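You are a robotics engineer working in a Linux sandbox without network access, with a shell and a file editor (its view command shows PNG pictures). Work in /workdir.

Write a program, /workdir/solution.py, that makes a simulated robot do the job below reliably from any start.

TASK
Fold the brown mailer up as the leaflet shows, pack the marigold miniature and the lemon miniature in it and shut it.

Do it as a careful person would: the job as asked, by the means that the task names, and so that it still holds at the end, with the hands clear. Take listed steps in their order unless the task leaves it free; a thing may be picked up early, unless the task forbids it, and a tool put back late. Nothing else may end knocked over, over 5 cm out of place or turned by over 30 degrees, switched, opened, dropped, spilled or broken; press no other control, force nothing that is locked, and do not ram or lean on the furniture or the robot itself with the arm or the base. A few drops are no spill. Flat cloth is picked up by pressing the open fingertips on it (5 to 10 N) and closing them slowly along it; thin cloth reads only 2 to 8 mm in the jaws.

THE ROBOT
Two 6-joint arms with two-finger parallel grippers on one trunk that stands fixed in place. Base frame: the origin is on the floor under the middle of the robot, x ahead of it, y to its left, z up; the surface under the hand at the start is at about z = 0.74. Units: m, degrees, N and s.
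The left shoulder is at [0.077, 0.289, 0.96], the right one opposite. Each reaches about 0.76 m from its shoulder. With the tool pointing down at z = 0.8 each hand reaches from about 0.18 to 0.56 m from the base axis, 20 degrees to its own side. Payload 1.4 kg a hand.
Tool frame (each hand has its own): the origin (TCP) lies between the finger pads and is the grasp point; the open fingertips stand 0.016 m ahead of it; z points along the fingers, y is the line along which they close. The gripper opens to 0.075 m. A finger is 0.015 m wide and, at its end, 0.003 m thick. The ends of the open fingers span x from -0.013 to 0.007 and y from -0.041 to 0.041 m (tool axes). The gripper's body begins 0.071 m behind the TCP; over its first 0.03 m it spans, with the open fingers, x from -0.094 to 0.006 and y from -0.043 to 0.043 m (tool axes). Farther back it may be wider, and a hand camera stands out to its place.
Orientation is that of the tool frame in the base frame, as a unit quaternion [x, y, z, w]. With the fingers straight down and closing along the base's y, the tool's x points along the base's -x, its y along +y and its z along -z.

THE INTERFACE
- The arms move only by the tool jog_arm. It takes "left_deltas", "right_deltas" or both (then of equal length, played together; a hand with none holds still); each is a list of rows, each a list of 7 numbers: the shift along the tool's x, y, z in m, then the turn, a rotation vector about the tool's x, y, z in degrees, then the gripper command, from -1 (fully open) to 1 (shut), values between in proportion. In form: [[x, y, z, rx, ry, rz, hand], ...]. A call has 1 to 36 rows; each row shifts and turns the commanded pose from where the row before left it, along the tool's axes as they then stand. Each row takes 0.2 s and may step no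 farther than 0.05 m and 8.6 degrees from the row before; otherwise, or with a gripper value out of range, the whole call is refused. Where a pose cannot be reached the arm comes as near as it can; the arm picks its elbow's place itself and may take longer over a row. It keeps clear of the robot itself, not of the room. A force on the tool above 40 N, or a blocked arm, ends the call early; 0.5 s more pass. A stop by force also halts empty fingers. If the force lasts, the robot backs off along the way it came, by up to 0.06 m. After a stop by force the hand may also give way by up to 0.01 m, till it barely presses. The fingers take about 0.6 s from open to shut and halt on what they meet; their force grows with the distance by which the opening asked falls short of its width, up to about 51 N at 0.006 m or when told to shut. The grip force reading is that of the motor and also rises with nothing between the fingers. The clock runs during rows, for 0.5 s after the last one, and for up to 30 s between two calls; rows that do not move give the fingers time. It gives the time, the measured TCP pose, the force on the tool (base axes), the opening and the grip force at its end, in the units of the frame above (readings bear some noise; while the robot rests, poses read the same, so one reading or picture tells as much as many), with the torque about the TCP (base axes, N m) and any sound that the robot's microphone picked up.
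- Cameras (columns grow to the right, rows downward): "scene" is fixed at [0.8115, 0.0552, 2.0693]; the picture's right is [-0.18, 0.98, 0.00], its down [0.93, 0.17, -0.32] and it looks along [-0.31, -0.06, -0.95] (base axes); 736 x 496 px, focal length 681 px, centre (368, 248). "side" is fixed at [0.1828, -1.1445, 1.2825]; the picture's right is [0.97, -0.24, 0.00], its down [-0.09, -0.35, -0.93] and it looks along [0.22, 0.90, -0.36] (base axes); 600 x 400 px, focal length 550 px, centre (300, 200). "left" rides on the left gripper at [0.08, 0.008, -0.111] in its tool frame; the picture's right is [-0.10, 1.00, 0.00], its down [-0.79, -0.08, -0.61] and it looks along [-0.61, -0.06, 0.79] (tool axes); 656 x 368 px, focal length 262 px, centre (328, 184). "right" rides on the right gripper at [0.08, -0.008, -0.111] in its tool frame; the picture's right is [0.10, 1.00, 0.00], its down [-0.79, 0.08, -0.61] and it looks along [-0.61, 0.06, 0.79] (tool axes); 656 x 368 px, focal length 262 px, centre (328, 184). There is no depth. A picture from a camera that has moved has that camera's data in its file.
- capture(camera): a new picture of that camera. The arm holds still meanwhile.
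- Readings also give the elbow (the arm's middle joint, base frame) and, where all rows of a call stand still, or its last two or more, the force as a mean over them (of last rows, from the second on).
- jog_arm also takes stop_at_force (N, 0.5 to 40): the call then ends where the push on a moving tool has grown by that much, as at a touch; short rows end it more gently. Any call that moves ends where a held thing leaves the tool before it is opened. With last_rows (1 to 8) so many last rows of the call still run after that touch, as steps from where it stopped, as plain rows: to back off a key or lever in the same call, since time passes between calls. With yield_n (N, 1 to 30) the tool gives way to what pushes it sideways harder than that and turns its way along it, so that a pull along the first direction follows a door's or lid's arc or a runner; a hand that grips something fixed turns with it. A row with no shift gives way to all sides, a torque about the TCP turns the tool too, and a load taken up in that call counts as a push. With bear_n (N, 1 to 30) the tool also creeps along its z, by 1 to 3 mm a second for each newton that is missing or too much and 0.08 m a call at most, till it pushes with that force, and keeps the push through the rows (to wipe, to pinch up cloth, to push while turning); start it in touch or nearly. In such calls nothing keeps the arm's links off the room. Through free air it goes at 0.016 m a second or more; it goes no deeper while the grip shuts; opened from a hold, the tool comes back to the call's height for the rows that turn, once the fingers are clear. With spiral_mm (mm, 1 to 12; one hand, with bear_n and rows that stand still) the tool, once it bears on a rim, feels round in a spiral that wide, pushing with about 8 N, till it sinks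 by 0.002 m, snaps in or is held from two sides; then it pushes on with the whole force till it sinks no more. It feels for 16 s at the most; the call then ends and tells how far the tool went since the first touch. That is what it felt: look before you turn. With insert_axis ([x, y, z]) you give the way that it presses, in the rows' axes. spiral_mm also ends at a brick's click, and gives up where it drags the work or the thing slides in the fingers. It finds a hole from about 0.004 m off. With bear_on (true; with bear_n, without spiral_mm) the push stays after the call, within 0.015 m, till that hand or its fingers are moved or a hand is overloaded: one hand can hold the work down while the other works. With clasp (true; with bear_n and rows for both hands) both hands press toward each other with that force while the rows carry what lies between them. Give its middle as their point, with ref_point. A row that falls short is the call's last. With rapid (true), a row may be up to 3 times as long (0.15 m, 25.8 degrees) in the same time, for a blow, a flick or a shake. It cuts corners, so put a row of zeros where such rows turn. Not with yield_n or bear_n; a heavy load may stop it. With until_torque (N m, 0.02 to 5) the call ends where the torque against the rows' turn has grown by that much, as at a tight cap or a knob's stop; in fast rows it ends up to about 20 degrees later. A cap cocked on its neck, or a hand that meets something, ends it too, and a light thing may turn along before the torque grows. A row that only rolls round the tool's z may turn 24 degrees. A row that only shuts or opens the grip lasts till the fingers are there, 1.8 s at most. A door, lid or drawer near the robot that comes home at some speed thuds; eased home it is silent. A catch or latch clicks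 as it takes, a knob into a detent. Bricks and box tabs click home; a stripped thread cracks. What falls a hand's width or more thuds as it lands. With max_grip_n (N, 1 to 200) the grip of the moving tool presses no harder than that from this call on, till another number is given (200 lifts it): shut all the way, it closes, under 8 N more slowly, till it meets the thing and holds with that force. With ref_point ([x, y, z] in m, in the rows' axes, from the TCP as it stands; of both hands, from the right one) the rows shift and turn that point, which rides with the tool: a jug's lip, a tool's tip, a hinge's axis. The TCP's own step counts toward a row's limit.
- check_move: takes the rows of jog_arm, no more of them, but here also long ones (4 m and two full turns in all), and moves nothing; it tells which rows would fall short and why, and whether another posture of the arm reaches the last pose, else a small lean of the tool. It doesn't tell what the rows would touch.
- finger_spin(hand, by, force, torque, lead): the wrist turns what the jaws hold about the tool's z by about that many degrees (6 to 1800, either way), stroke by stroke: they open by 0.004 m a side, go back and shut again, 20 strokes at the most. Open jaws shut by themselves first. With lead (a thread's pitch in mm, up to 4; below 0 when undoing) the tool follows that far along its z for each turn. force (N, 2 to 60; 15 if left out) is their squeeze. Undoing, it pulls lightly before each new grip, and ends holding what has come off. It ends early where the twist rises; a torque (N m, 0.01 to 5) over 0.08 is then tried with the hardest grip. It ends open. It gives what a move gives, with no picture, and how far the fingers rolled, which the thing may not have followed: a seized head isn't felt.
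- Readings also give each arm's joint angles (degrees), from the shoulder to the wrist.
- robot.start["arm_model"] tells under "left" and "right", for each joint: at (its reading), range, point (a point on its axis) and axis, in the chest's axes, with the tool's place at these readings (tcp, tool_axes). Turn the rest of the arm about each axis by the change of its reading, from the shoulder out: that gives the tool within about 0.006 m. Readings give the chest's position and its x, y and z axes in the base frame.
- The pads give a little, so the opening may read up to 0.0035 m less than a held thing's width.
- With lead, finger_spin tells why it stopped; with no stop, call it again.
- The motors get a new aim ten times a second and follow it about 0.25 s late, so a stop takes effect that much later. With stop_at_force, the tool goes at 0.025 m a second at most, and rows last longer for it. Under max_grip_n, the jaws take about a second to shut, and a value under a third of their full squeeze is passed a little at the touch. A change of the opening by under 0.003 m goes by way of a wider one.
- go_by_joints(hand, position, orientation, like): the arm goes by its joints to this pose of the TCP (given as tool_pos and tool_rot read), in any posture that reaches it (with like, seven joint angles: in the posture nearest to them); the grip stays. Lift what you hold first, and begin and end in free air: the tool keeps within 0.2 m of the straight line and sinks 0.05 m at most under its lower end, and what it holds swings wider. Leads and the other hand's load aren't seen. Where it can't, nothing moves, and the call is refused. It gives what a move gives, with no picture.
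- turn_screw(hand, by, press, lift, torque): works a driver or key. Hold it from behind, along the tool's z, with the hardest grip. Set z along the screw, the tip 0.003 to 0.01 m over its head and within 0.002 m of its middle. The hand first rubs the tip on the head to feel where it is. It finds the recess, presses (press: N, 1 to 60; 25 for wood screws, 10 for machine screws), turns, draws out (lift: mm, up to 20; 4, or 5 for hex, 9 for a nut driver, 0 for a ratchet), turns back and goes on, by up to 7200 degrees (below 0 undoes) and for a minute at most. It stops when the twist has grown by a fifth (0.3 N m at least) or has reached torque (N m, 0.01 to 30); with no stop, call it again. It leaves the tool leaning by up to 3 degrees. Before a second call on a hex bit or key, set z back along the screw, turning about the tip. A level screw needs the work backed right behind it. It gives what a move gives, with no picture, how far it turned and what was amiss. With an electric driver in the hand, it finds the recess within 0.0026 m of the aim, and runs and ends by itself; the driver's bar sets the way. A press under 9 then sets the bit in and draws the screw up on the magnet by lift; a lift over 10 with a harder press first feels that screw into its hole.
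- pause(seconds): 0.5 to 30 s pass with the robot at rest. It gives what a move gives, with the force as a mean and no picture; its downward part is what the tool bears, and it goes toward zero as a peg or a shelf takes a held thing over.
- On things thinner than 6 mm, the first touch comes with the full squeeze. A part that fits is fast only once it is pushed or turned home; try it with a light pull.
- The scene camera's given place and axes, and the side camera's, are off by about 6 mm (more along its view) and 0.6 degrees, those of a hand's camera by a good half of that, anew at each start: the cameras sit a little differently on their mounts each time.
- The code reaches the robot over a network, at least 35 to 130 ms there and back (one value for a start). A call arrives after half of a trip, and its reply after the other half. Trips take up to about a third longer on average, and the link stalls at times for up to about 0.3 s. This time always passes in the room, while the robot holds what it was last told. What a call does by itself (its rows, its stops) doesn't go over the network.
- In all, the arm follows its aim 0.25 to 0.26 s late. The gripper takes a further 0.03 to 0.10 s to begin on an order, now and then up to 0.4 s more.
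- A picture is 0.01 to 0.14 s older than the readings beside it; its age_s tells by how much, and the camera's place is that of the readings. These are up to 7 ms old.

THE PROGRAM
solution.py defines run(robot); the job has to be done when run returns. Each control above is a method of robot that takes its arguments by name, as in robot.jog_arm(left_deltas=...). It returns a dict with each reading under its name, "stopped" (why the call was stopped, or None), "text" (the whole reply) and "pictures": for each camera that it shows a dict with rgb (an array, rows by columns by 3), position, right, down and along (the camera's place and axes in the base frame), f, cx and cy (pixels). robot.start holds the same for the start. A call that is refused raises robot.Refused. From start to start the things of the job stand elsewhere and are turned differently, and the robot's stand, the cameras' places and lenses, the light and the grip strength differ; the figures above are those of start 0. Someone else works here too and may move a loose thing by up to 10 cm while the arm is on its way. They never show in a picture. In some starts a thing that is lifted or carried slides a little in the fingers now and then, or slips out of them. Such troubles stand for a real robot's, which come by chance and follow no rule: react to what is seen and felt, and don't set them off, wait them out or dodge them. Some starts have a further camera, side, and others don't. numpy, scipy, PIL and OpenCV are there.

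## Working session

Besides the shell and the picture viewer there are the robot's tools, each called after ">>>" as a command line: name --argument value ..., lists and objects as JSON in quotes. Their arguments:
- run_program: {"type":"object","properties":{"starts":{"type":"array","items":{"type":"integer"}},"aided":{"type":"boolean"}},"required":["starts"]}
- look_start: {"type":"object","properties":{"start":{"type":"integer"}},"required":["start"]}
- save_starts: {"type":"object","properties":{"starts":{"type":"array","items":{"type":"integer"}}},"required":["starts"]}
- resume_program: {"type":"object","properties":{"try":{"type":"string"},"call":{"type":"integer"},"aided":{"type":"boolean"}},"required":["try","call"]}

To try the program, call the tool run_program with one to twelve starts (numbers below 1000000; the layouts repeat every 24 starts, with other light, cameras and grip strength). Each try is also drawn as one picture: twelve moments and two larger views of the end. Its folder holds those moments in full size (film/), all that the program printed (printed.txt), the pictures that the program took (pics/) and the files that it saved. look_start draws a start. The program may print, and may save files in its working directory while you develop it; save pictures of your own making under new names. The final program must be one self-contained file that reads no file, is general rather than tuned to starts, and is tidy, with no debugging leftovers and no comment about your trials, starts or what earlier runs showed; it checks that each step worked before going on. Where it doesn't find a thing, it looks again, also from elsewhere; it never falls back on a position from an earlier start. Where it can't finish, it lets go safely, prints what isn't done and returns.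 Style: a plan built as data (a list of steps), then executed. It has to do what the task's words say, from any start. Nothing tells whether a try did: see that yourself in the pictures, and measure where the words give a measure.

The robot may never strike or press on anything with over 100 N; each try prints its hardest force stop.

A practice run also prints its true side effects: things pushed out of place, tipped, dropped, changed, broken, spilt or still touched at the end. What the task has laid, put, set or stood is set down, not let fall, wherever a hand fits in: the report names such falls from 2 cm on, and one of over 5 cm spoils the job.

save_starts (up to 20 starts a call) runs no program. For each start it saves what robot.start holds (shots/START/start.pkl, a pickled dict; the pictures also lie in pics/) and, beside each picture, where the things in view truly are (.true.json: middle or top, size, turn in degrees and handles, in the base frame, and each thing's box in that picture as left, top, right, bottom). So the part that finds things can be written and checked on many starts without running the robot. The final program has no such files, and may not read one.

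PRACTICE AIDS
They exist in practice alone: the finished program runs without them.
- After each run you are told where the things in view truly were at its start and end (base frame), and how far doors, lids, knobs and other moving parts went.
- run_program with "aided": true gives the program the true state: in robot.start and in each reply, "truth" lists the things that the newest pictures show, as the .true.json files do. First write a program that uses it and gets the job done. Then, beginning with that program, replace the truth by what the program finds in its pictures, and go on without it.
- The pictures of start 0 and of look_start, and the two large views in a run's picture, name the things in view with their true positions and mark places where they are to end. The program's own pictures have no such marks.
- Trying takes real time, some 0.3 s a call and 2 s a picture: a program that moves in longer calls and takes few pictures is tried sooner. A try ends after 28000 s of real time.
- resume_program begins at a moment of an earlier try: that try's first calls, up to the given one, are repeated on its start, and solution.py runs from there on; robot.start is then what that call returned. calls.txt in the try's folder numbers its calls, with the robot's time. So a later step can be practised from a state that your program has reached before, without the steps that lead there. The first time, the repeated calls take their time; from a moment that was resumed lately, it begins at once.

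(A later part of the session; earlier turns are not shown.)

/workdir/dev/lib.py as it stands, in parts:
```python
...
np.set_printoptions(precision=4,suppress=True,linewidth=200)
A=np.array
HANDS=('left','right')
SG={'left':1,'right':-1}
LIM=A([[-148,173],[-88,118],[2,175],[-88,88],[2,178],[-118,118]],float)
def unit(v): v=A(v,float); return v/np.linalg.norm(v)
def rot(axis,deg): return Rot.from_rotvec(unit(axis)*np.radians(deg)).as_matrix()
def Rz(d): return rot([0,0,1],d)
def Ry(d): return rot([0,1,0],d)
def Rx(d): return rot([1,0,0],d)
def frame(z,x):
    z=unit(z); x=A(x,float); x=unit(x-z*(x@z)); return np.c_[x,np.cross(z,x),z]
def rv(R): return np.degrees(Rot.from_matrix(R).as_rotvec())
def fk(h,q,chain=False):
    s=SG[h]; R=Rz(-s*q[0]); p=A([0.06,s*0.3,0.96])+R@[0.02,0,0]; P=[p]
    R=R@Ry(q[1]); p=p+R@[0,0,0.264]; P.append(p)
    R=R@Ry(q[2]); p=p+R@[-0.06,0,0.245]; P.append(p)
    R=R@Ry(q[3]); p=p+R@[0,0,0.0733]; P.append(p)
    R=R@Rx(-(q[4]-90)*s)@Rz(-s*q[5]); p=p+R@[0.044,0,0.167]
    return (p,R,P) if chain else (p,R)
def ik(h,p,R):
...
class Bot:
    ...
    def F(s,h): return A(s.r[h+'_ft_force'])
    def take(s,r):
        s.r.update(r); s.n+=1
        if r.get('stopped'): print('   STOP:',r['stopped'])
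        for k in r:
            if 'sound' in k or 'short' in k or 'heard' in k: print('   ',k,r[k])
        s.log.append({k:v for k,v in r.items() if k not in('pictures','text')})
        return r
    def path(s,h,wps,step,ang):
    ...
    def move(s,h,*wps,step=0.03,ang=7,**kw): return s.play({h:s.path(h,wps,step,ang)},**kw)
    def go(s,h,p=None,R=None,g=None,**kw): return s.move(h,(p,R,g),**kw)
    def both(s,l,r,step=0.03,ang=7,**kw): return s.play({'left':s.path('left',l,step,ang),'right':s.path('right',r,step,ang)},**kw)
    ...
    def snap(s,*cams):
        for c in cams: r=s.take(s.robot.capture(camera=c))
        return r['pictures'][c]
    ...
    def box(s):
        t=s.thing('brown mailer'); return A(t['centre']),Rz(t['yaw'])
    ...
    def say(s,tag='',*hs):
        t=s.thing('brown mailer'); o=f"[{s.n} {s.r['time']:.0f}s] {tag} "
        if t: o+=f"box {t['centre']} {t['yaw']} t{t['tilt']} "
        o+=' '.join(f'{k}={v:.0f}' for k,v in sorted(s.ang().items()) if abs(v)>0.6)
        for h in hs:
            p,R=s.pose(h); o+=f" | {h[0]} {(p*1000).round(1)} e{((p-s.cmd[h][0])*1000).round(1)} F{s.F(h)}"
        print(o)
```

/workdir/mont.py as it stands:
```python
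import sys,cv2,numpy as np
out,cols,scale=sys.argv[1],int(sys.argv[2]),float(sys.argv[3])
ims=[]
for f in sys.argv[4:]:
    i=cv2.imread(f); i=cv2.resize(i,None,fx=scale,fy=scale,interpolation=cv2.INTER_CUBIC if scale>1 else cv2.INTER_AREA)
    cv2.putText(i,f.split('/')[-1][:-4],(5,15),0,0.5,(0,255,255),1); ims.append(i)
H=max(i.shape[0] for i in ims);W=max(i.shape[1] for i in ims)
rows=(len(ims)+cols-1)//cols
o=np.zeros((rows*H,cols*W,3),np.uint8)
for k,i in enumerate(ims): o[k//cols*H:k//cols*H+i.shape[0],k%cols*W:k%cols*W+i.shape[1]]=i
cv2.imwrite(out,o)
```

```bash
cd /workdir; head -3 runs/006_start0/printed.txt | cut -c1-300; ls -la --time-style=full-iso runs/006_start*/film.png runs/006_start*/solution.py; P=runs/006_start0/pics; ls $P; python3 mont.py v/a.jpg 1 2 $P/00[1-9]*_left.png
```

```text
be2 ga0 op75 z0=-7.5 (-0 0 0 ey-21) (-0 0 0 ey-13) (-0 0 0 ey-12) (-0 0 0 ey-12) (-0 0 0 ey-10) 
be-5 ga0 op0 z0=-7.5 (-0 0 0 ey-20) (2 2 2 ey-20) (2 2 2 ey-20) (4 4 4 ey-19) (0 0 1 ey-12) 
be-15 ga0 op0 z0=-7.5 (0 1 1 ey-21) (1 3 3 ey-20) (1 4 4 ey-20) (4 5 5 ey-19) (0 0 0 ey-12) 
-rw-r--r-- 1 agent agent 1353407 1970-01-01 00:00:00.000000000 +0000 runs/006_start0/film.png
-rw-r--r-- 1 agent agent    1501 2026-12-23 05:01:04.860845502 +0000 runs/006_start0/solution.py
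-rw-r--r-- 1 agent agent 1334297 1970-01-01 00:00:00.000000000 +0000 runs/006_start24/film.png
-rw-r--r-- 1 agent agent    1501 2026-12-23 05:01:04.455925329 +0000 runs/006_start24/solution.py
-rw-r--r-- 1 agent agent 1382247 1970-01-01 00:00:00.000000000 +0000 runs/006_start48/film.png
-rw-r--r-- 1 agent agent    1501 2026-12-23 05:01:04.949461934 +0000 runs/006_start48/solution.py
000_left.json
000_left.png
000_right.json
000_right.png
000_scene.json
000_scene.png
000_side.json
000_side.png
002_scene.json
002_scene.png
006_left.json
006_left.png
132_side.json
132_side.png
```

View /workdir/v/a.jpg

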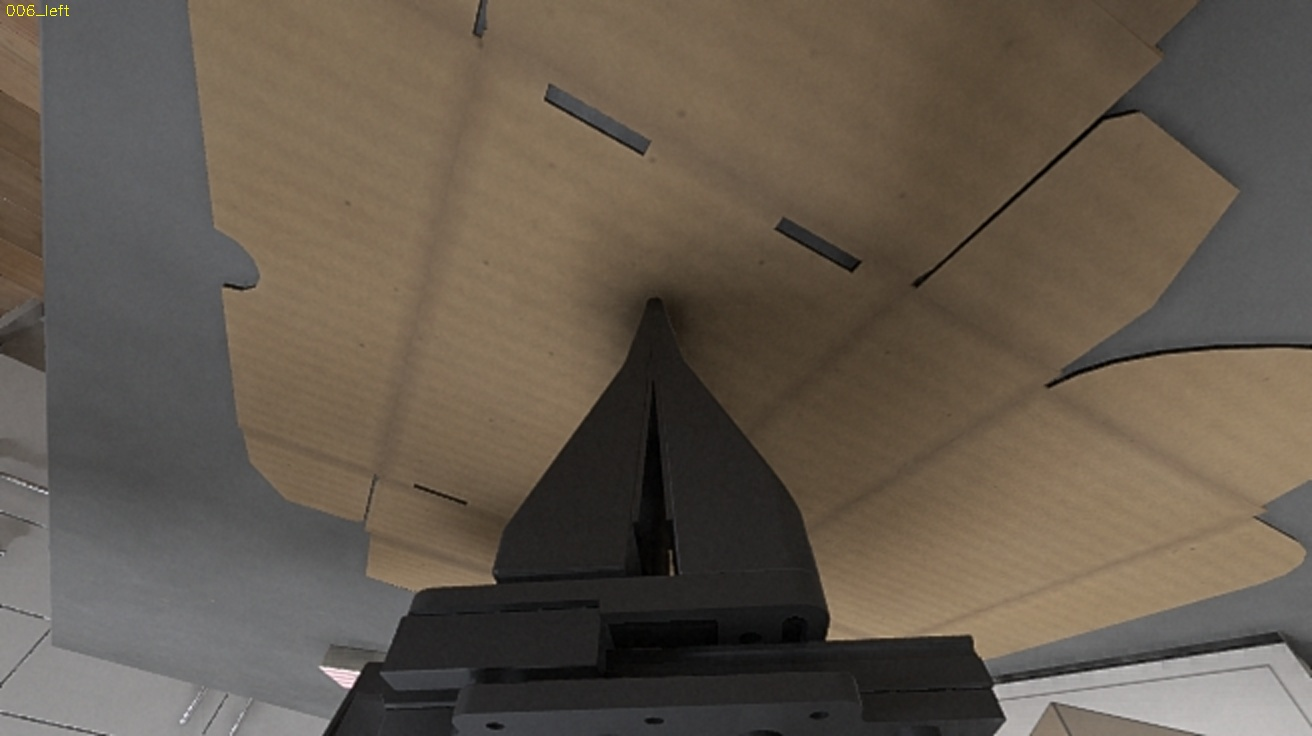

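```bash
cd /workdir; python3 - <<'E'
s=open('dev/lib.py').read()
s=s.replace("""        s.log.append({k:v for k,v in r.items() if k not in('pictures','text')})
""","""        e={k:v for k,v in r.items() if k not in('pictures','text')}; e['cmd']=dict(s.cmd); e['n']=s.n
        with open('log.pkl','ab') as f: pickle.dump(e,f)
        extra=[l for l in r['text'].split('\\n') if not l.startswith(('time','left_','right_','chest','truth','taken')) and 'joints allow' not in l]
        if extra: P('   >>',extra)
""")
s=s.replace("""        for k in r:
            if 'sound' in k or 'short' in k or 'heard' in k: print('   ',k,r[k])
""","")
s=s.replace("print(","P(").replace("A=np.array\n","A=np.array\ndef P(*a):\n    with open('out.txt','a') as f: print(*a,file=f)\ndef loadlog(d):\n    o=[]\n    with open(d+'/log.pkl','rb') as f:\n        while True:\n            try: o.append(pickle.load(f))\n            except EOFError: return o\n")
s=s.replace("P=[p]","C=[p]").replace("P.append(p)","C.append(p)").replace("(p,R,P)","(p,R,C)")
open('dev/lib.py','w').write(s)
E
cat > solution.py <<'E'
import sys; sys.path.insert(0,'/workdir/dev')
from lib import *
def run(robot):
    b=Bot(robot)
    D=frame([0,0,-1],[-1,0,0])
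    b.both([([0.3,0.4,0.95],D,1)],[([0.3,-0.4,0.95],D,1)])
    b.snap('scene'); c,B=b.box(); c[2]=0.74
    W=lambda u,v,z:c+B@A([u,v,z])/1000
    RL=frame([0.1,-0.45,-1],[-0.7,0.7,0])
    b.move('left',(W(-50,20,60),RL),(W(-50,20,30),),(W(-50,20,10),)); b.say('hold','left')
    def tip(u,v,z,be):
        R=B@Rx(-be)@Ry(15)@frame([0,0,-1],[-1,0,0])
        R=B@Ry(15)@Rx(be)@frame([0,0,-1],[0,-1,0])
        return W(u,v,z)-R@A([0,0,16])/1000,R
    b.move('right',tip(50,-125,60,0),tip(50,-125,10,0)); b.say('above','right')
    for z in np.arange(6,-14,-1.5):
        b.go('right',*tip(50,-125,z,0))
        if b.F('right')[2]>4.5: break
    z0=z; b.say(f'z0 {z0}','right'); b.snap('right')
    b.move('right',tip(50,-95,z0+0.5,0),step=0.005); b.say('pushed','right')
    for th in range(10,150,10):
        t=np.radians(th); r=44 if th<60 else 40
        b.move('right',tip(50,-53.5-r*np.cos(t),z0+5+53*np.sin(t) if th<60 else z0+5+r*np.sin(t),0),step=0.005); b.say(f'th{th}','right')
        if th in(30,60,90): b.snap('right')
    b.snap('side')
    b.move('right',tip(50,-100,90,0)); b.say('released','right')
    for i in range(3): b.take(robot.pause(seconds=3)); b.say()
    b.snap('side')
E
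```

```text
(no output)
```

>>> run_program --starts '[0]' --aided true

```text
start 0: the program ran to its end; ended at 46 s after 35 calls; force stops 0; side effects: mailer is still touched; picture: runs/007_start0/film.png
truly, at the start (base frame, m): brown mailer middle [0.407, 0.022, 0.741], turned -76.0 degrees; marigold miniature middle [0.483, 0.322, 0.748], turned -43.0 degrees; brown mailer inside top [0.411, 0.023, 0.742], turned -76.0 degrees; lemon miniature middle [0.482, -0.346, 0.748], turned 129.0 degrees; brown mailer left front ear middle [0.304, 0.111, 0.741], turned to -0.0 degrees (shut 90.0, open 0.0); brown mailer left outer wall middle [0.379, 0.136, 0.741], turned to -0.0 degrees (shut 90.0, open 0.0); brown mailer left wall top middle [0.372, 0.165, 0.741], turned to 0.0 degrees (shut 90.0, open 0.0); brown mailer left inner wall middle [0.365, 0.193, 0.741], turned to 0.0 degrees (shut 90.0, open 0.0); brown mailer front wall middle [0.329, 0.002, 0.741], turned to 0.0 degrees (shut 90.0, open 0.0); brown mailer left back ear middle [0.457, 0.149, 0.741], turned to 0.0 degrees (shut 90.0, open 0.0); brown mailer back wall middle [0.485, 0.041, 0.741], turned to -0.0 degrees (shut 90.0, open 0.0); brown mailer right front ear middle [0.358, -0.106, 0.741], turned to -0.0 degrees (shut 90.0, open 0.0); brown mailer left lid wing middle [0.539, 0.16, 0.741], turned to 0.0 degrees (shut 90.0, open 0.0); brown mailer right outer wall middle [0.436, -0.093, 0.741], turned to -0.0 degrees (shut 90.0, open 0.0); brown mailer lid middle [0.562, 0.061, 0.741], turned to -0.0 degrees (shut 90.0, open 0.0); brown mailer right wall top middle [0.443, -0.121, 0.741], turned to 0.0 degrees (shut 90.0, open 0.0)
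truly, at the end (base frame, m): brown mailer middle [0.408, 0.021, 0.741], turned -75.0 degrees; marigold miniature middle [0.483, 0.322, 0.748], turned -43.0 degrees; brown mailer inside top [0.412, 0.022, 0.742], turned -75.0 degrees; lemon miniature middle [0.482, -0.346, 0.748], turned 129.0 degrees; brown mailer left outer wall middle [0.378, 0.135, 0.741], turned to 0.0 degrees (shut 90.0, open 0.0); brown mailer left back ear middle [0.456, 0.149, 0.741], turned to 0.0 degrees (shut 90.0, open 0.0); brown mailer left wall top middle [0.371, 0.163, 0.741], turned to -0.0 degrees (shut 90.0, open 0.0); brown mailer back wall middle [0.486, 0.041, 0.741], turned to 0.0 degrees (shut 90.0, open 0.0); brown mailer left front ear middle [0.304, 0.109, 0.741], turned to 0.0 degrees (shut 90.0, open 0.0); brown mailer left inner wall middle [0.364, 0.191, 0.741], turned to -0.0 degrees (shut 90.0, open 0.0); brown mailer front wall middle [0.33, 0.0, 0.742], turned to 1.1 degrees (shut 90.0, open 0.0); brown mailer right front ear middle [0.36, -0.107, 0.742], turned to -0.0 degrees (shut 90.0, open 0.0); brown mailer left lid wing middle [0.539, 0.16, 0.741], turned to 0.0 degrees (shut 90.0, open 0.0); brown mailer lid middle [0.563, 0.061, 0.741], turned to -0.0 degrees (shut 90.0, open 0.0); brown mailer right outer wall middle [0.438, -0.094, 0.741], turned to 0.1 degrees (shut 90.0, open 0.0); brown mailer right wall top middle [0.445, -0.122, 0.741], turned to -0.0 degrees (shut 90.0, open 0.0)
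truly, parts that move: brown mailer left front ear turns from 90 (shut) to 0 (open) degrees: -0 at the start, -0 to -0 on the way, 0 at the end; brown mailer left outer wall turns from 90 (shut) to 0 (open) degrees: -0 at the start, -0 to -0 on the way, 0 at the end; brown mailer left wall top turns from 90 (shut) to 0 (open) degrees: 0 at the start, 0 to 0 on the way, -0 at the end; brown mailer left inner wall turns from 90 (shut) to 0 (open) degrees: 0 at the start, 0 to 0 on the way, -0 at the end; brown mailer front wall turns from 90 (shut) to 0 (open) degrees: 0 at the start, 0 to 1.2 on the way, 1.1 at the end; brown mailer left back ear turns from 90 (shut) to 0 (open) degrees: 0 at the start, 0 to 0 on the way, 0 at the end; brown mailer back wall turns from 90 (shut) to 0 (open) degrees: -0 at the start, -0 to -0 on the way, 0 at the end; brown mailer right front ear turns from 90 (shut) to 0 (open) degrees: -0 at the start, -0 to -0 on the way, -0 at the end
```

```bash
cd /workdir; cat > last.sh <<'E'
#!/bin/bash
ls -d /workdir/runs/* | sort | tail -1
E
chmod +x last.sh; R=$(./last.sh); cut -c1-220 $R/out.txt; P=$R/pics; python3 mont.py v/a.jpg 3 0.8 $(ls $P/*_right.png $P/*_side.png | grep -v 000_)
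```

```text
[3 7s] hold box [0.407, 0.022, 0.741] -76.0 t0  | l [407.9  78.5 759.9] e[-6.4  3.1  9.9] F[-2.2  6.9 25.9]
[4 10s] above box [0.407, 0.022, 0.741] -76.0 t0  | r [296.4 -64.  767.8] e[-2.4 -3.2  2.3] F[ 0.2 -0.5  2.4]
[10 15s] z0 -1.5 box [0.407, 0.022, 0.741] -76.0 t0  | r [298.6 -61.6 756.6] e[-0.2 -0.8  2.6] F[-1.  -1.7  6.4]
[12 18s] pushed box [0.408, 0.021, 0.741] -76.0 t0  | r [312.5 -58.2 757.2] e[-15.4  -4.7   2.7] F[-9.5 -3.4  1.5]
[13 19s] th10 box [0.408, 0.021, 0.741] -76.0 t0 F=1 | r [321.9 -53.5 767. ] e[-4.2  0.5 -1.2] F[-0.1  1.5 -2.9]
[14 20s] th20 box [0.408, 0.021, 0.741] -76.0 t0 F=1 | r [326.8 -51.  775.7] e[-1.3  2.5 -1.4] F[ 0.3  0.7 -3.5]
[15 21s] th30 box [0.408, 0.021, 0.741] -76.0 t0 F=1 | r [330.  -50.2 784. ] e[-1.2  2.5 -1.5] F[-0.3  0.3 -2.8]
[17 22s] th40 box [0.408, 0.021, 0.741] -76.0 t0 F=1 | r [334.4 -48.7 791.4] e[-1.1  2.9 -1.6] F[-0.4  1.2 -4.7]
[18 23s] th50 box [0.408, 0.021, 0.741] -76.0 t0 F=1 | r [340.2 -48.1 798.8] e[-0.5  2.2 -0.8] F[-1.5 -0.3 -1.8]
[19 24s] th60 box [0.408, 0.021, 0.741] -76.0 t0 F=1 | r [348.2 -45.9 795.9] e[-0.6  2.4  2.3] F[-6.  -3.1  1.3]
[21 26s] th70 box [0.408, 0.021, 0.741] -75.0 t0 F=1 | r [355.  -43.8 798.6] e[0.1 3.  2.1] F[-6.4 -3.1  1.9]
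[22 26s] th80 box [0.408, 0.021, 0.741] -75.0 t0 F=1 | r [361.7 -41.8 800.1] e[0.3 3.4 1.8] F[-6.9 -2.7  0.7]
[23 28s] th90 box [0.408, 0.021, 0.741] -75.0 t0 F=1 | r [368.7 -40.6 800.8] e[0.5 2.9 1.8] F[-6.2 -2.8  0.4]
[25 29s] th100 box [0.408, 0.021, 0.741] -75.0 t0 F=1 | r [375.9 -39.2 800.5] e[1.  2.6 2.2] F[-7.3 -3.5  2.1]
[26 30s] th110 box [0.408, 0.021, 0.741] -75.0 t0 F=1 | r [382.8 -37.1 798.4] e[1.3 3.1 1.9] F[-6.9 -3.6  1.5]
[27 31s] th120 box [0.408, 0.021, 0.741] -75.0 t0 F=1 | r [388.4 -36.1 795.1] e[0.8 2.5 1.5] F[-7.6 -3.5  1.9]
[28 32s] th130 box [0.408, 0.021, 0.741] -75.0 t0 F=1 | r [393.9 -34.8 791.2] e[0.8 2.5 1.6] F[-8.2 -4.2  1.1]
[29 33s] th140 box [0.408, 0.021, 0.741] -75.0 t0 F=1 | r [398.3 -33.  786.8] e[0.4 3.1 2.1] F[-8.4 -4.3  1.2]
[31 34s] released box [0.408, 0.021, 0.741] -75.0 t0 F=1 | r [324.  -54.2 845.5] e[0.9 0.5 0. ] F[ 5.6  2.7 -0.8]
[32 38s]  box [0.408, 0.021, 0.741] -75.0 t0 F=1
[33 42s]  box [0.408, 0.021, 0.741] -75.0 t0 F=1
[34 45s]  box [0.408, 0.021, 0.741] -75.0 t0 F=1
```

View /workdir/v/a.jpg

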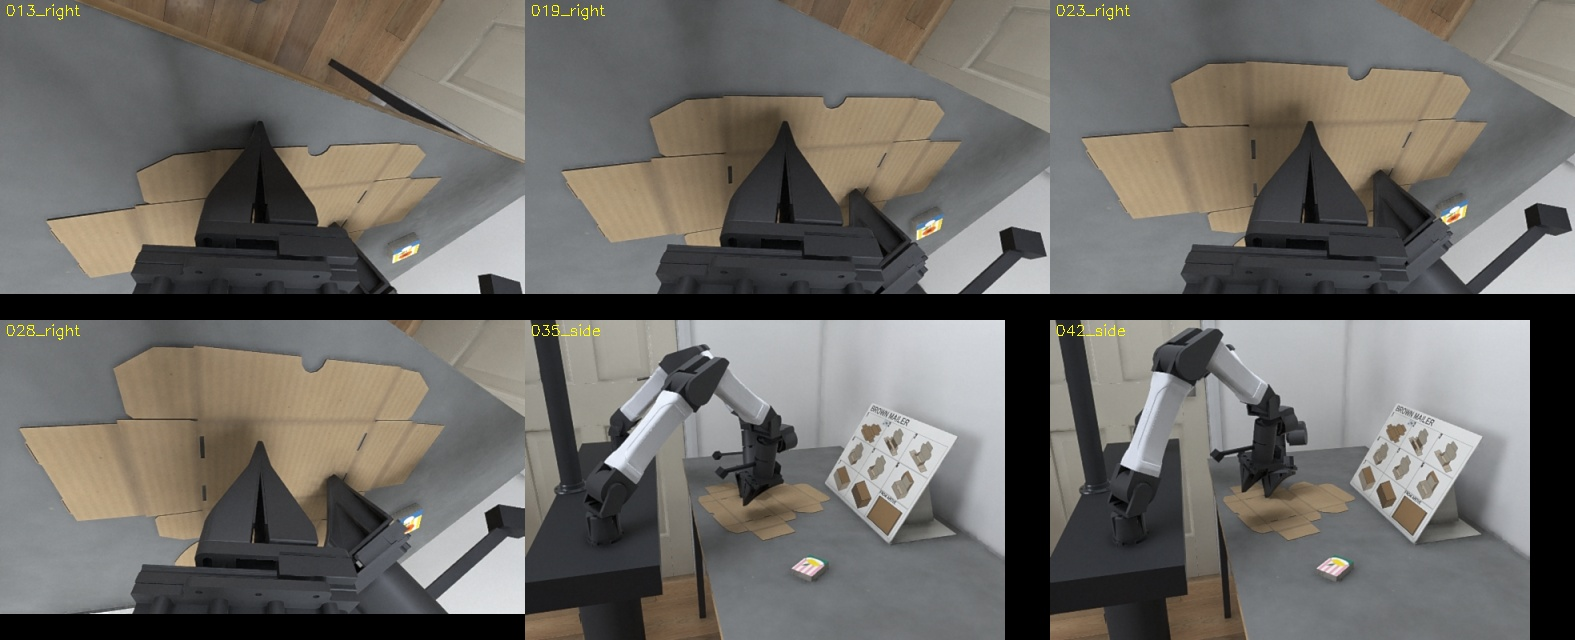

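```bash
cd /workdir; cat > solution.py <<'E'
import sys; sys.path.insert(0,'/workdir/dev')
from lib import *
def run(robot):
    b=Bot(robot)
    D=frame([0,0,-1],[-1,0,0])
    b.both([([0.3,0.4,0.95],D,-1)],[([0.3,-0.4,0.95],D,1)])
    L=frame([0.0,-1,0.15],[0,0,1])
    L=frame([0.0,-1,-0.1],[-1,0,0])
    b.go('left',[0.42,0.12,0.86],L); b.say('','left')
    b.go('right',[0.33,-0.03,0.83],D); b.say('','right'); b.snap('left')
    b.go('right',g=-1); b.snap('left')
    b.go('right',[0.40,-0.03,0.83],Rz(90)@D,1); b.say('','right'); b.snap('left')
    b.go('right',[0.40,-0.08,0.83],Rz(-70)@D,1); b.say('','right'); b.snap('left')
    b.go('right',[0.3,-0.3,0.9],D); b.say('','right')
    r=robot.go_by_joints(hand='right',position=[0.35,-0.2,0.85],orientation=[0,1,0,0]); b.take(r); P(r['text'])
    b.cmd['right']=(A([0.35,-0.2,0.85]),D)
    rng=np.random.default_rng(0)
    for i in range(25):
        p=A([0.35,-0.2,0.85])+rng.uniform(-.05,.05,3); R=rot(rng.normal(size=3),20)@Ry(-15)@D
        b.go('right',p,R); b.say('','right')
        if i%3==0: b.take(robot.pause(seconds=1.5)); b.say('  pause','right')
E
```

```text
(no output)
```

>>> run_program --starts '[0]'

```text
start 0: the program ran to its end; ended at 82 s after 46 calls; force stops 0; side effects: none; picture: runs/008_start0/film.png
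truly, at the start (base frame, m): brown mailer middle [0.407, 0.022, 0.741], turned -76.0 degrees; marigold miniature middle [0.483, 0.322, 0.748], turned -43.0 degrees; brown mailer inside top [0.411, 0.023, 0.742], turned -76.0 degrees; lemon miniature middle [0.482, -0.346, 0.748], turned 129.0 degrees; brown mailer left front ear middle [0.304, 0.111, 0.741], turned to -0.0 degrees (shut 90.0, open 0.0); brown mailer left outer wall middle [0.379, 0.136, 0.741], turned to -0.0 degrees (shut 90.0, open 0.0); brown mailer left wall top middle [0.372, 0.165, 0.741], turned to 0.0 degrees (shut 90.0, open 0.0); brown mailer left inner wall middle [0.365, 0.193, 0.741], turned to 0.0 degrees (shut 90.0, open 0.0); brown mailer front wall middle [0.329, 0.002, 0.741], turned to 0.0 degrees (shut 90.0, open 0.0); brown mailer left back ear middle [0.457, 0.149, 0.741], turned to 0.0 degrees (shut 90.0, open 0.0); brown mailer back wall middle [0.485, 0.041, 0.741], turned to -0.0 degrees (shut 90.0, open 0.0); brown mailer right front ear middle [0.358, -0.106, 0.741], turned to -0.0 degrees (shut 90.0, open 0.0); brown mailer left lid wing middle [0.539, 0.16, 0.741], turned to 0.0 degrees (shut 90.0, open 0.0); brown mailer right outer wall middle [0.436, -0.093, 0.741], turned to -0.0 degrees (shut 90.0, open 0.0); brown mailer lid middle [0.562, 0.061, 0.741], turned to -0.0 degrees (shut 90.0, open 0.0); brown mailer right wall top middle [0.443, -0.121, 0.741], turned to 0.0 degrees (shut 90.0, open 0.0)
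truly, at the end (base frame, m): brown mailer middle [0.407, 0.022, 0.741], turned -76.0 degrees; marigold miniature middle [0.483, 0.322, 0.748], turned -43.0 degrees; brown mailer inside top [0.411, 0.023, 0.742], turned -76.0 degrees; lemon miniature middle [0.482, -0.346, 0.748], turned 129.0 degrees; brown mailer right front ear middle [0.358, -0.106, 0.741], turned to -0.0 degrees (shut 90.0, open 0.0); brown mailer left back ear middle [0.457, 0.149, 0.741], turned to 0.0 degrees (shut 90.0, open 0.0); brown mailer left outer wall middle [0.379, 0.136, 0.741], turned to -0.0 degrees (shut 90.0, open 0.0); brown mailer right inner wall middle [0.45, -0.149, 0.741], turned to 0.0 degrees (shut 90.0, open 0.0); brown mailer right wall top middle [0.443, -0.121, 0.741], turned to 0.0 degrees (shut 90.0, open 0.0); brown mailer right outer wall middle [0.436, -0.093, 0.741], turned to -0.0 degrees (shut 90.0, open 0.0); brown mailer left wall top middle [0.372, 0.165, 0.741], turned to 0.0 degrees (shut 90.0, open 0.0); brown mailer back wall middle [0.485, 0.041, 0.741], turned to -0.0 degrees (shut 90.0, open 0.0); brown mailer left inner wall middle [0.365, 0.193, 0.741], turned to 0.0 degrees (shut 90.0, open 0.0); brown mailer left lid wing middle [0.539, 0.16, 0.741], turned to 0.0 degrees (shut 90.0, open 0.0); brown mailer left front ear middle [0.304, 0.111, 0.741], turned to -0.0 degrees (shut 90.0, open 0.0); brown mailer lid middle [0.562, 0.061, 0.741], turned to -0.0 degrees (shut 90.0, open 0.0)
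truly, parts that move: brown mailer left front ear turns from 90 (shut) to 0 (open) degrees: -0 at the start, -0 to -0 on the way, -0 at the end; brown mailer left outer wall turns from 90 (shut) to 0 (open) degrees: -0 at the start, -0 to -0 on the way, -0 at the end; brown mailer left wall top turns from 90 (shut) to 0 (open) degrees: 0 at the start, 0 to 0 on the way, 0 at the end; brown mailer left inner wall turns from 90 (shut) to 0 (open) degrees: 0 at the start, 0 to 0 on the way, 0 at the end; brown mailer front wall turns from 90 (shut) to 0 (open) degrees: 0 at the start, 0 to 0 on the way, 0 at the end; brown mailer left back ear turns from 90 (shut) to 0 (open) degrees: 0 at the start, 0 to 0 on the way, 0 at the end; brown mailer back wall turns from 90 (shut) to 0 (open) degrees: -0 at the start, -0 to -0 on the way, -0 at the end; brown mailer right front ear turns from 90 (shut) to 0 (open) degrees: -0 at the start, -0 to -0 on the way, -0 at the end
```

```bash
cd /workdir; R=$(./last.sh); cut -c1-220 $R/out.txt | grep -v '^left\|^chest' | head -40; P=$R/pics; python3 mont.py v/a.jpg 2 1.2 $(ls $P/*_left.png | grep -v 000_)
```

```text
[2 6s]   | l [417.2 119.8 856.1] e[-2.8 -0.2 -3.9] F[0.4 1.6 2.5]
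[3 10s]   | r [330.7 -29.  830.6] e[0.7 1.  0.6] F[-4.9 -4.7  0.2]
[7 14s]   | r [397.3 -28.9 829.4] e[-2.7  1.1 -0.6] F[ 0.9  0.5 -0.1]
[9 20s]   | r [394.6 -79.9 828.3] e[-5.4  0.1 -1.7] F[ 6.7  3.1 -1.1]
[11 22s]   | r [ 301.6 -297.8  898.6] e[ 1.6  2.2 -1.4] F[5.4 0.8 0.6]
time: 23.6
right_tool_pos: [0.3464, -0.2025, 0.8514]
right_tool_rot: [-0.013, 1.0, -0.002, -0.005]
right_ft_force: [-4.7, -1.7, -0.3]
right_wrist_torque: [-0.05, 0.07, 0.05]
right_opening: 0.0
right_grasp_force: 35.2
right_joint angles: [16.6, 22.7, 0.0, 107.6, 50.4, 90.0, 15.1]
right_elbow: [0.1771, -0.2651, 1.204]
[13 25s]   | r [ 352.1 -225.7  799.5] e[-11.6  -2.7  -4.6] F[ 4.1  2.3 -3.1]
[14 27s]   pause  | r [ 361.4 -223.7  802.7] e[-2.3 -0.7 -1.4] F[ 3.5  1.9 -1.9]
[15 29s]   | r [ 367.  -170.1  853.9] e[ 6.3  7.  -0.5] F[-3.4 -3.8 -0.2]
[16 30s]   | r [ 382.7 -248.9  872.6] e[-3.  -2.3 -0.4] F[ 4.8  2.8 -0.8]
[17 32s]   | r [ 324.3 -212.7  800.8] e[-5.7 -5.  -2. ] F[-0.8  0.3  2.8]
[18 34s]   pause  | r [ 328.8 -208.9  802.7] e[-1.2 -1.2 -0.1] F[-1.4  1.1  3.7]
[19 36s]   | r [ 366.  -204.3  899.3] e[ 4.5  7.3 -0.4] F[-3.6 -3.2 -0.4]
[20 37s]   | r [ 366.8 -215.2  813.3] e[-2.  -4.1 -0.2] F[-5.2  0.7  2.2]
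[21 39s]   | r [ 346.9 -160.4  893.4] e[-1.7  0.7 -0. ] F[5.4 0.9 0.4]
[22 41s]   pause  | r [ 347.  -160.9  892.6] e[-1.6  0.2 -0.8] F[3.8 0.1 0.1]
[23 42s]   | r [ 363.4 -210.9  839.6] e[4.  5.3 0.4] F[-6.  -1.   0.2]
[24 44s]   | r [ 308.9 -162.3  877.1] e[ 0.5  4.4 -1.6] F[ 3.5  3.3 -1.6]
[25 46s]   | r [ 327.  -239.5  842.4] e[-6.6 -4.5 -2.6] F[ 3.3  1.5 -0.9]
[26 48s]   pause  | r [ 331.7 -236.3  844.5] e[-1.9 -1.3 -0.5] F[ 3.9  1.2 -0.3]
[27 50s]   | r [ 345.3 -227.   808.4] e[ 4.8  3.1 -0.7] F[-3.9 -2.1  1.2]
[28 51s]   | r [ 319.3 -153.6  834.3] e[-0.7  2.2 -2.2] F[ 1.6  0.1 -4.2]
[29 52s]   | r [ 348.6 -157.4  849.9] e[ 4.6 -2.9 -0.1] F[-5.2 -2.4  0.3]
[30 55s]   pause  | r [ 346.6 -155.5  850.4] e[ 2.6 -1.   0.4] F[-2.6 -2.  -0.5]
[31 56s]   | r [ 392.  -207.3  873.3] e[-2.9 -3.3 -2.5] F[ 6.1  0.2 -0.6]
[32 57s]   | r [ 343.4 -172.7  870.7] e[ 1.9  3.9 -0.4] F[-0.3 -0.4 -1. ]
[33 59s]   | r [ 385.8 -154.8  801.2] e[-6.9 -1.6 -0.3] F[-0.5  0.6  2.8]
[34 61s]   pause  | r [ 390.9 -153.5  802.2] e[-1.8 -0.3  0.7] F[1.8 1.4 2.2]
[35 62s]   | r [ 317.8 -144.5  887.8] e[ 2.9  8.2 -1.2] F[-0.2 -1.1 -2.7]
[36 64s]   | r [ 386.4 -156.   827. ] e[6.2 1.6 0.4] F[-5.  -2.3  1.1]
[37 66s]   | r [ 300.3 -180.3  859. ] e[-3.8 -3.5 -2.4] F[ 1.5  2.3 -0.1]
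[38 68s]   pause  | r [ 303.4 -177.9  860.8] e[-0.7 -1.1 -0.6] F[2.9 3.  0.4]
```

View /workdir/v/a.jpg

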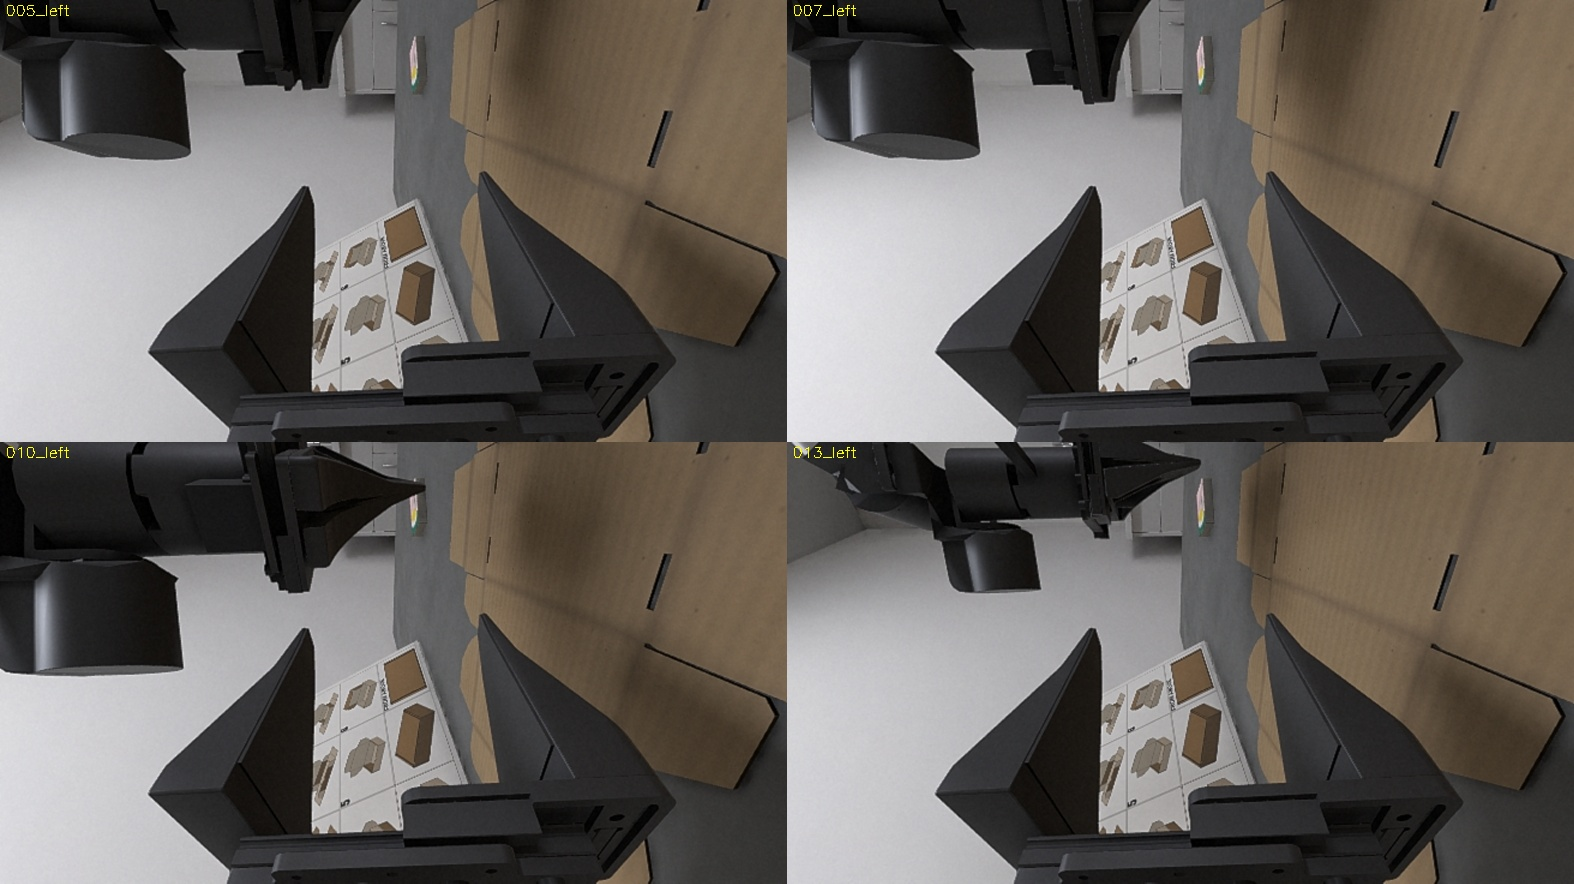

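```bash
cd /workdir; cat > fitkp.py <<'E'
import sys; sys.path.insert(0,'dev')
from lib import *
def jac(h,q):
    p,R=fk(h,q); J=np.zeros((6,6))
    for i in range(6):
        d=np.zeros(6); d[i]=1e-3; p1,R1=fk(h,q+d); J[:3,i]=(p1-p)/np.radians(1e-3); J[3:,i]=rv(R1@R.T)/1e-3
    return J
for d in sys.argv[1:]:
  X=[];Y=[]
  for e in loadlog(d)[13 if '008' in d else 2:]:
    if 'right_tool_pos' not in e: continue
    for h in (['right'] if '008' in d else HANDS):
        q,_=ik(h,A(e[h+'_tool_pos']),Rot.from_quat(e[h+'_tool_rot']).as_matrix()); qc,_=ik(h,*e['cmd'][h])
        X.append(np.radians(q-qc)); Y.append(jac(h,q).T@np.r_[e[h+'_ft_force'],e[h+'_wrist_torque']])
  X=A(X);Y=A(Y)
  for j in range(6): print(j,np.polyfit(X[:,j],Y[:,j],1).round(2),np.corrcoef(X[:,j],Y[:,j])[0,1].round(2),np.degrees(X[:,j]).std().round(2),Y[:,j].std().round(2))
  for x,y in list(zip(X,Y))[:12]: print(np.degrees(x).round(2),y.round(2))
E
python3 fitkp.py runs/008_start0 runs/007_start0
cat > solution.py <<'E'
import sys; sys.path.insert(0,'/workdir/dev')
from lib import *
def run(robot):
    b=Bot(robot)
    D=frame([0,0,-1],[-1,0,0])
    b.both([([0.3,0.4,0.95],D,-1)],[([0.3,-0.4,0.95],D,1)])
    L=frame([0.0,-1,-0.1],[-1,0,0])
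    b.go('left',[0.36,0.12,0.86],L); b.say('','left')
    b.go('right',[0.36,0.0,0.80],D); b.take(robot.pause(seconds=2)); b.snap('left')
    b.go('right',[0.36,-0.02,0.80],Rz(25)@D,-1); b.take(robot.pause(seconds=2)); b.snap('left')
    b.go('right',[0.38,0.0,0.80],Rz(90)@D,1);b.take(robot.pause(seconds=2)); b.snap('left')
    b.go('right',[0.38,0.0,0.80],Rz(120)@D,-1);b.take(robot.pause(seconds=2)); b.snap('left')
E
```

```text
0 [29.99  0.02] 0.18 0.11 0.32
1 [-17.63   0.05] -0.2 0.3 0.45
2 [154.2    0.08] 0.64 0.33 1.41
3 [-22.51   0.04] -0.57 1.45 1.0
4 [ 0.24 -0.04] 0.02 1.1 0.18
5 [2.97 0.03] 0.46 1.06 0.12
[ 0.22  0.19 -0.18  0.81  0.6   0.6 ] [ 0.21  0.06 -1.03 -0.61 -0.09  0.12]
[-0.09 -0.53  0.77 -3.31 -1.54 -2.13] [-0.65  0.54  1.78  1.11  0.23 -0.19]
[0.2  0.01 0.14 0.73 1.08 1.02] [ 0.55 -0.22 -1.67 -1.22 -0.26  0.24]
[ 0.13 -0.27  0.01  1.92  1.89  0.92] [ 0.09 -0.52 -0.24  0.08 -0.16  0.11]
[ 0.05 -0.27  0.22  0.18  0.62  0.71] [ 0.31 -0.64 -0.21  0.18 -0.32  0.21]
[-0.04 -0.41  0.42 -2.19 -1.89 -0.7 ] [-0.57  0.35  1.56  1.05  0.19 -0.14]
[ 0.04 -0.25  0.13  0.61  1.74  1.21] [ 0.62  0.18  1.64  1.31 -0.27  0.13]
[ 0.05  0.39 -0.6   1.04 -0.48 -0.6 ] [-0.42 -0.42 -1.84 -1.21  0.21 -0.08]
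[ 0.05  0.27 -0.25  0.6  -0.26 -0.41] [-0.4  -0.17 -1.11 -0.73  0.2  -0.11]
[ 0.2  -0.26  0.07 -1.23 -0.66  1.25] [ 0.17  0.55  2.04  1.36 -0.2   0.09]
[-0.22 -0.16  0.25 -1.22 -2.03 -2.17] [ 0.39 -0.03 -1.35 -1.23 -0.19  0.1 ]
[ 0.11 -0.01 -0.16  2.17  1.4   0.41] [ 0.09 -0.12 -1.01 -0.67 -0.05  0.16]
0 [381.8   -0.16] 0.94 0.16 1.12
1 [482.09   0.35] 0.91 0.48 4.44
2 [242.75   0.79] 0.95 0.55 2.46
3 [3.18 0.61] 0.15 2.13 0.81
4 [ 7.48 -0.12] 0.24 0.32 0.17
5 [11.92  0.07] 0.72 0.5 0.15
[-0.21 -1.06 -0.99  4.28 -0.37  0.63] [-1.87 -8.58 -2.99  1.33 -0.22  0.25]
[ 0.05  0.22 -0.05  0.12  0.22  0.39] [ 0.08  0.24  1.34  1.07 -0.05  0.11]
[-0.24 -1.05 -0.95  4.22 -0.51  0.58] [-1.29 -8.56 -3.26  1.09 -0.46  0.29]
[-0.05 -0.2  -0.35  1.67  0.14 -0.79] [-0.11 -0.67 -0.28  0.13  0.05 -0.05]
[-0.23 -1.04 -0.96  4.22 -0.51  0.59] [-1.89 -8.38 -3.24  1.07 -0.22  0.26]
[-0.02 -0.25 -0.09  0.57  0.23 -0.65] [ 0.08 -0.91 -0.36  0.16 -0.09 -0.05]
[-0.23 -1.04 -0.96  4.22 -0.51  0.59] [-1.24 -8.34 -3.17  1.11 -0.48  0.31]
[ 0.01 -0.3  -0.03  0.4   0.18 -0.6 ] [-0.14 -0.62 -0.18  0.16  0.03 -0.07]
[-0.23 -1.04 -0.96  4.22 -0.51  0.59] [-1.86 -8.08 -3.08  1.07 -0.17  0.22]
[ 0.04 -0.23 -0.04  0.43  0.13 -0.58] [ 0.03 -0.8  -0.19  0.25 -0.1  -0.02]
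[-0.23 -1.04 -0.96  4.22 -0.51  0.59] [-2.14 -8.62 -3.52  0.92 -0.13  0.22]
[ 0.07 -0.35 -0.01  0.41  0.19 -0.54] [ 0.15 -0.77 -0.42  0.05 -0.13 -0.03]
```

>>> run_program --starts '[0]' --aided true

```text
start 0: the program ran to its end; ended at 27 s after 14 calls; force stops 0; side effects: none; picture: runs/009_start0/film.png
truly, at the start (base frame, m): brown mailer middle [0.407, 0.022, 0.741], turned -76.0 degrees; marigold miniature middle [0.483, 0.322, 0.748], turned -43.0 degrees; brown mailer inside top [0.411, 0.023, 0.742], turned -76.0 degrees; lemon miniature middle [0.482, -0.346, 0.748], turned 129.0 degrees; brown mailer left front ear middle [0.304, 0.111, 0.741], turned to -0.0 degrees (shut 90.0, open 0.0); brown mailer left outer wall middle [0.379, 0.136, 0.741], turned to -0.0 degrees (shut 90.0, open 0.0); brown mailer left wall top middle [0.372, 0.165, 0.741], turned to 0.0 degrees (shut 90.0, open 0.0); brown mailer left inner wall middle [0.365, 0.193, 0.741], turned to 0.0 degrees (shut 90.0, open 0.0); brown mailer front wall middle [0.329, 0.002, 0.741], turned to 0.0 degrees (shut 90.0, open 0.0); brown mailer left back ear middle [0.457, 0.149, 0.741], turned to 0.0 degrees (shut 90.0, open 0.0); brown mailer back wall middle [0.485, 0.041, 0.741], turned to -0.0 degrees (shut 90.0, open 0.0); brown mailer right front ear middle [0.358, -0.106, 0.741], turned to -0.0 degrees (shut 90.0, open 0.0); brown mailer left lid wing middle [0.539, 0.16, 0.741], turned to 0.0 degrees (shut 90.0, open 0.0); brown mailer right outer wall middle [0.436, -0.093, 0.741], turned to -0.0 degrees (shut 90.0, open 0.0); brown mailer lid middle [0.562, 0.061, 0.741], turned to -0.0 degrees (shut 90.0, open 0.0); brown mailer right wall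 top middle [0.443, -0.121, 0.741], turned to 0.0 degrees (shut 90.0, open 0.0)
truly, at the end (base frame, m): brown mailer middle [0.407, 0.022, 0.741], turned -76.0 degrees; marigold miniature middle [0.483, 0.322, 0.748], turned -43.0 degrees; brown mailer inside top [0.411, 0.023, 0.742], turned -76.0 degrees; lemon miniature middle [0.482, -0.346, 0.748], turned 129.0 degrees; brown mailer front wall middle [0.329, 0.002, 0.741], turned to 0.0 degrees (shut 90.0, open 0.0); brown mailer left outer wall middle [0.379, 0.136, 0.741], turned to -0.0 degrees (shut 90.0, open 0.0); brown mailer right front ear middle [0.358, -0.106, 0.741], turned to -0.0 degrees (shut 90.0, open 0.0); brown mailer right outer wall middle [0.436, -0.093, 0.741], turned to -0.0 degrees (shut 90.0, open 0.0); brown mailer left wall top middle [0.372, 0.165, 0.741], turned to 0.0 degrees (shut 90.0, open 0.0); brown mailer back wall middle [0.485, 0.041, 0.741], turned to -0.0 degrees (shut 90.0, open 0.0); brown mailer left front ear middle [0.304, 0.111, 0.741], turned to -0.0 degrees (shut 90.0, open 0.0); brown mailer left inner wall middle [0.365, 0.193, 0.741], turned to 0.0 degrees (shut 90.0, open 0.0); brown mailer left back ear middle [0.457, 0.149, 0.741], turned to 0.0 degrees (shut 90.0, open 0.0); brown mailer right wall top middle [0.443, -0.121, 0.741], turned to 0.0 degrees (shut 90.0, open 0.0); brown mailer right back ear middle [0.511, -0.067, 0.741], turned to 0.0 degrees (shut 90.0, open 0.0); brown mailer right inner wall middle [0.45, -0.149, 0.741], turned to 0.0 degrees (shut 90.0, open 0.0)
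truly, parts that move: brown mailer left front ear turns from 90 (shut) to 0 (open) degrees: -0 at the start, -0 to -0 on the way, -0 at the end; brown mailer left outer wall turns from 90 (shut) to 0 (open) degrees: -0 at the start, -0 to -0 on the way, -0 at the end; brown mailer left wall top turns from 90 (shut) to 0 (open) degrees: 0 at the start, 0 to 0 on the way, 0 at the end; brown mailer left inner wall turns from 90 (shut) to 0 (open) degrees: 0 at the start, 0 to 0 on the way, 0 at the end; brown mailer front wall turns from 90 (shut) to 0 (open) degrees: 0 at the start, 0 to 0 on the way, 0 at the end; brown mailer left back ear turns from 90 (shut) to 0 (open) degrees: 0 at the start, 0 to 0 on the way, 0 at the end; brown mailer back wall turns from 90 (shut) to 0 (open) degrees: -0 at the start, -0 to -0 on the way, -0 at the end; brown mailer right front ear turns from 90 (shut) to 0 (open) degrees: -0 at the start, -0 to -0 on the way, -0 at the end
```

```bash
cd /workdir; R=$(./last.sh); python3 - $R <<'E'
import sys,glob,cv2,numpy as np
ims=[]
for f in sorted(glob.glob(sys.argv[1]+'/pics/*_left.png'))[1:]:
    i=cv2.imread(f)[0:200,130:450]; i=(255*(i/255.)**0.55).astype(np.uint8); ims.append(cv2.resize(i,None,fx=2.4,fy=2.4,interpolation=cv2.INTER_CUBIC))
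cv2.imwrite('v/a.jpg',np.vstack([np.hstack(ims[:2]),np.hstack(ims[2:])]))
E
```

```text
(no output)
```

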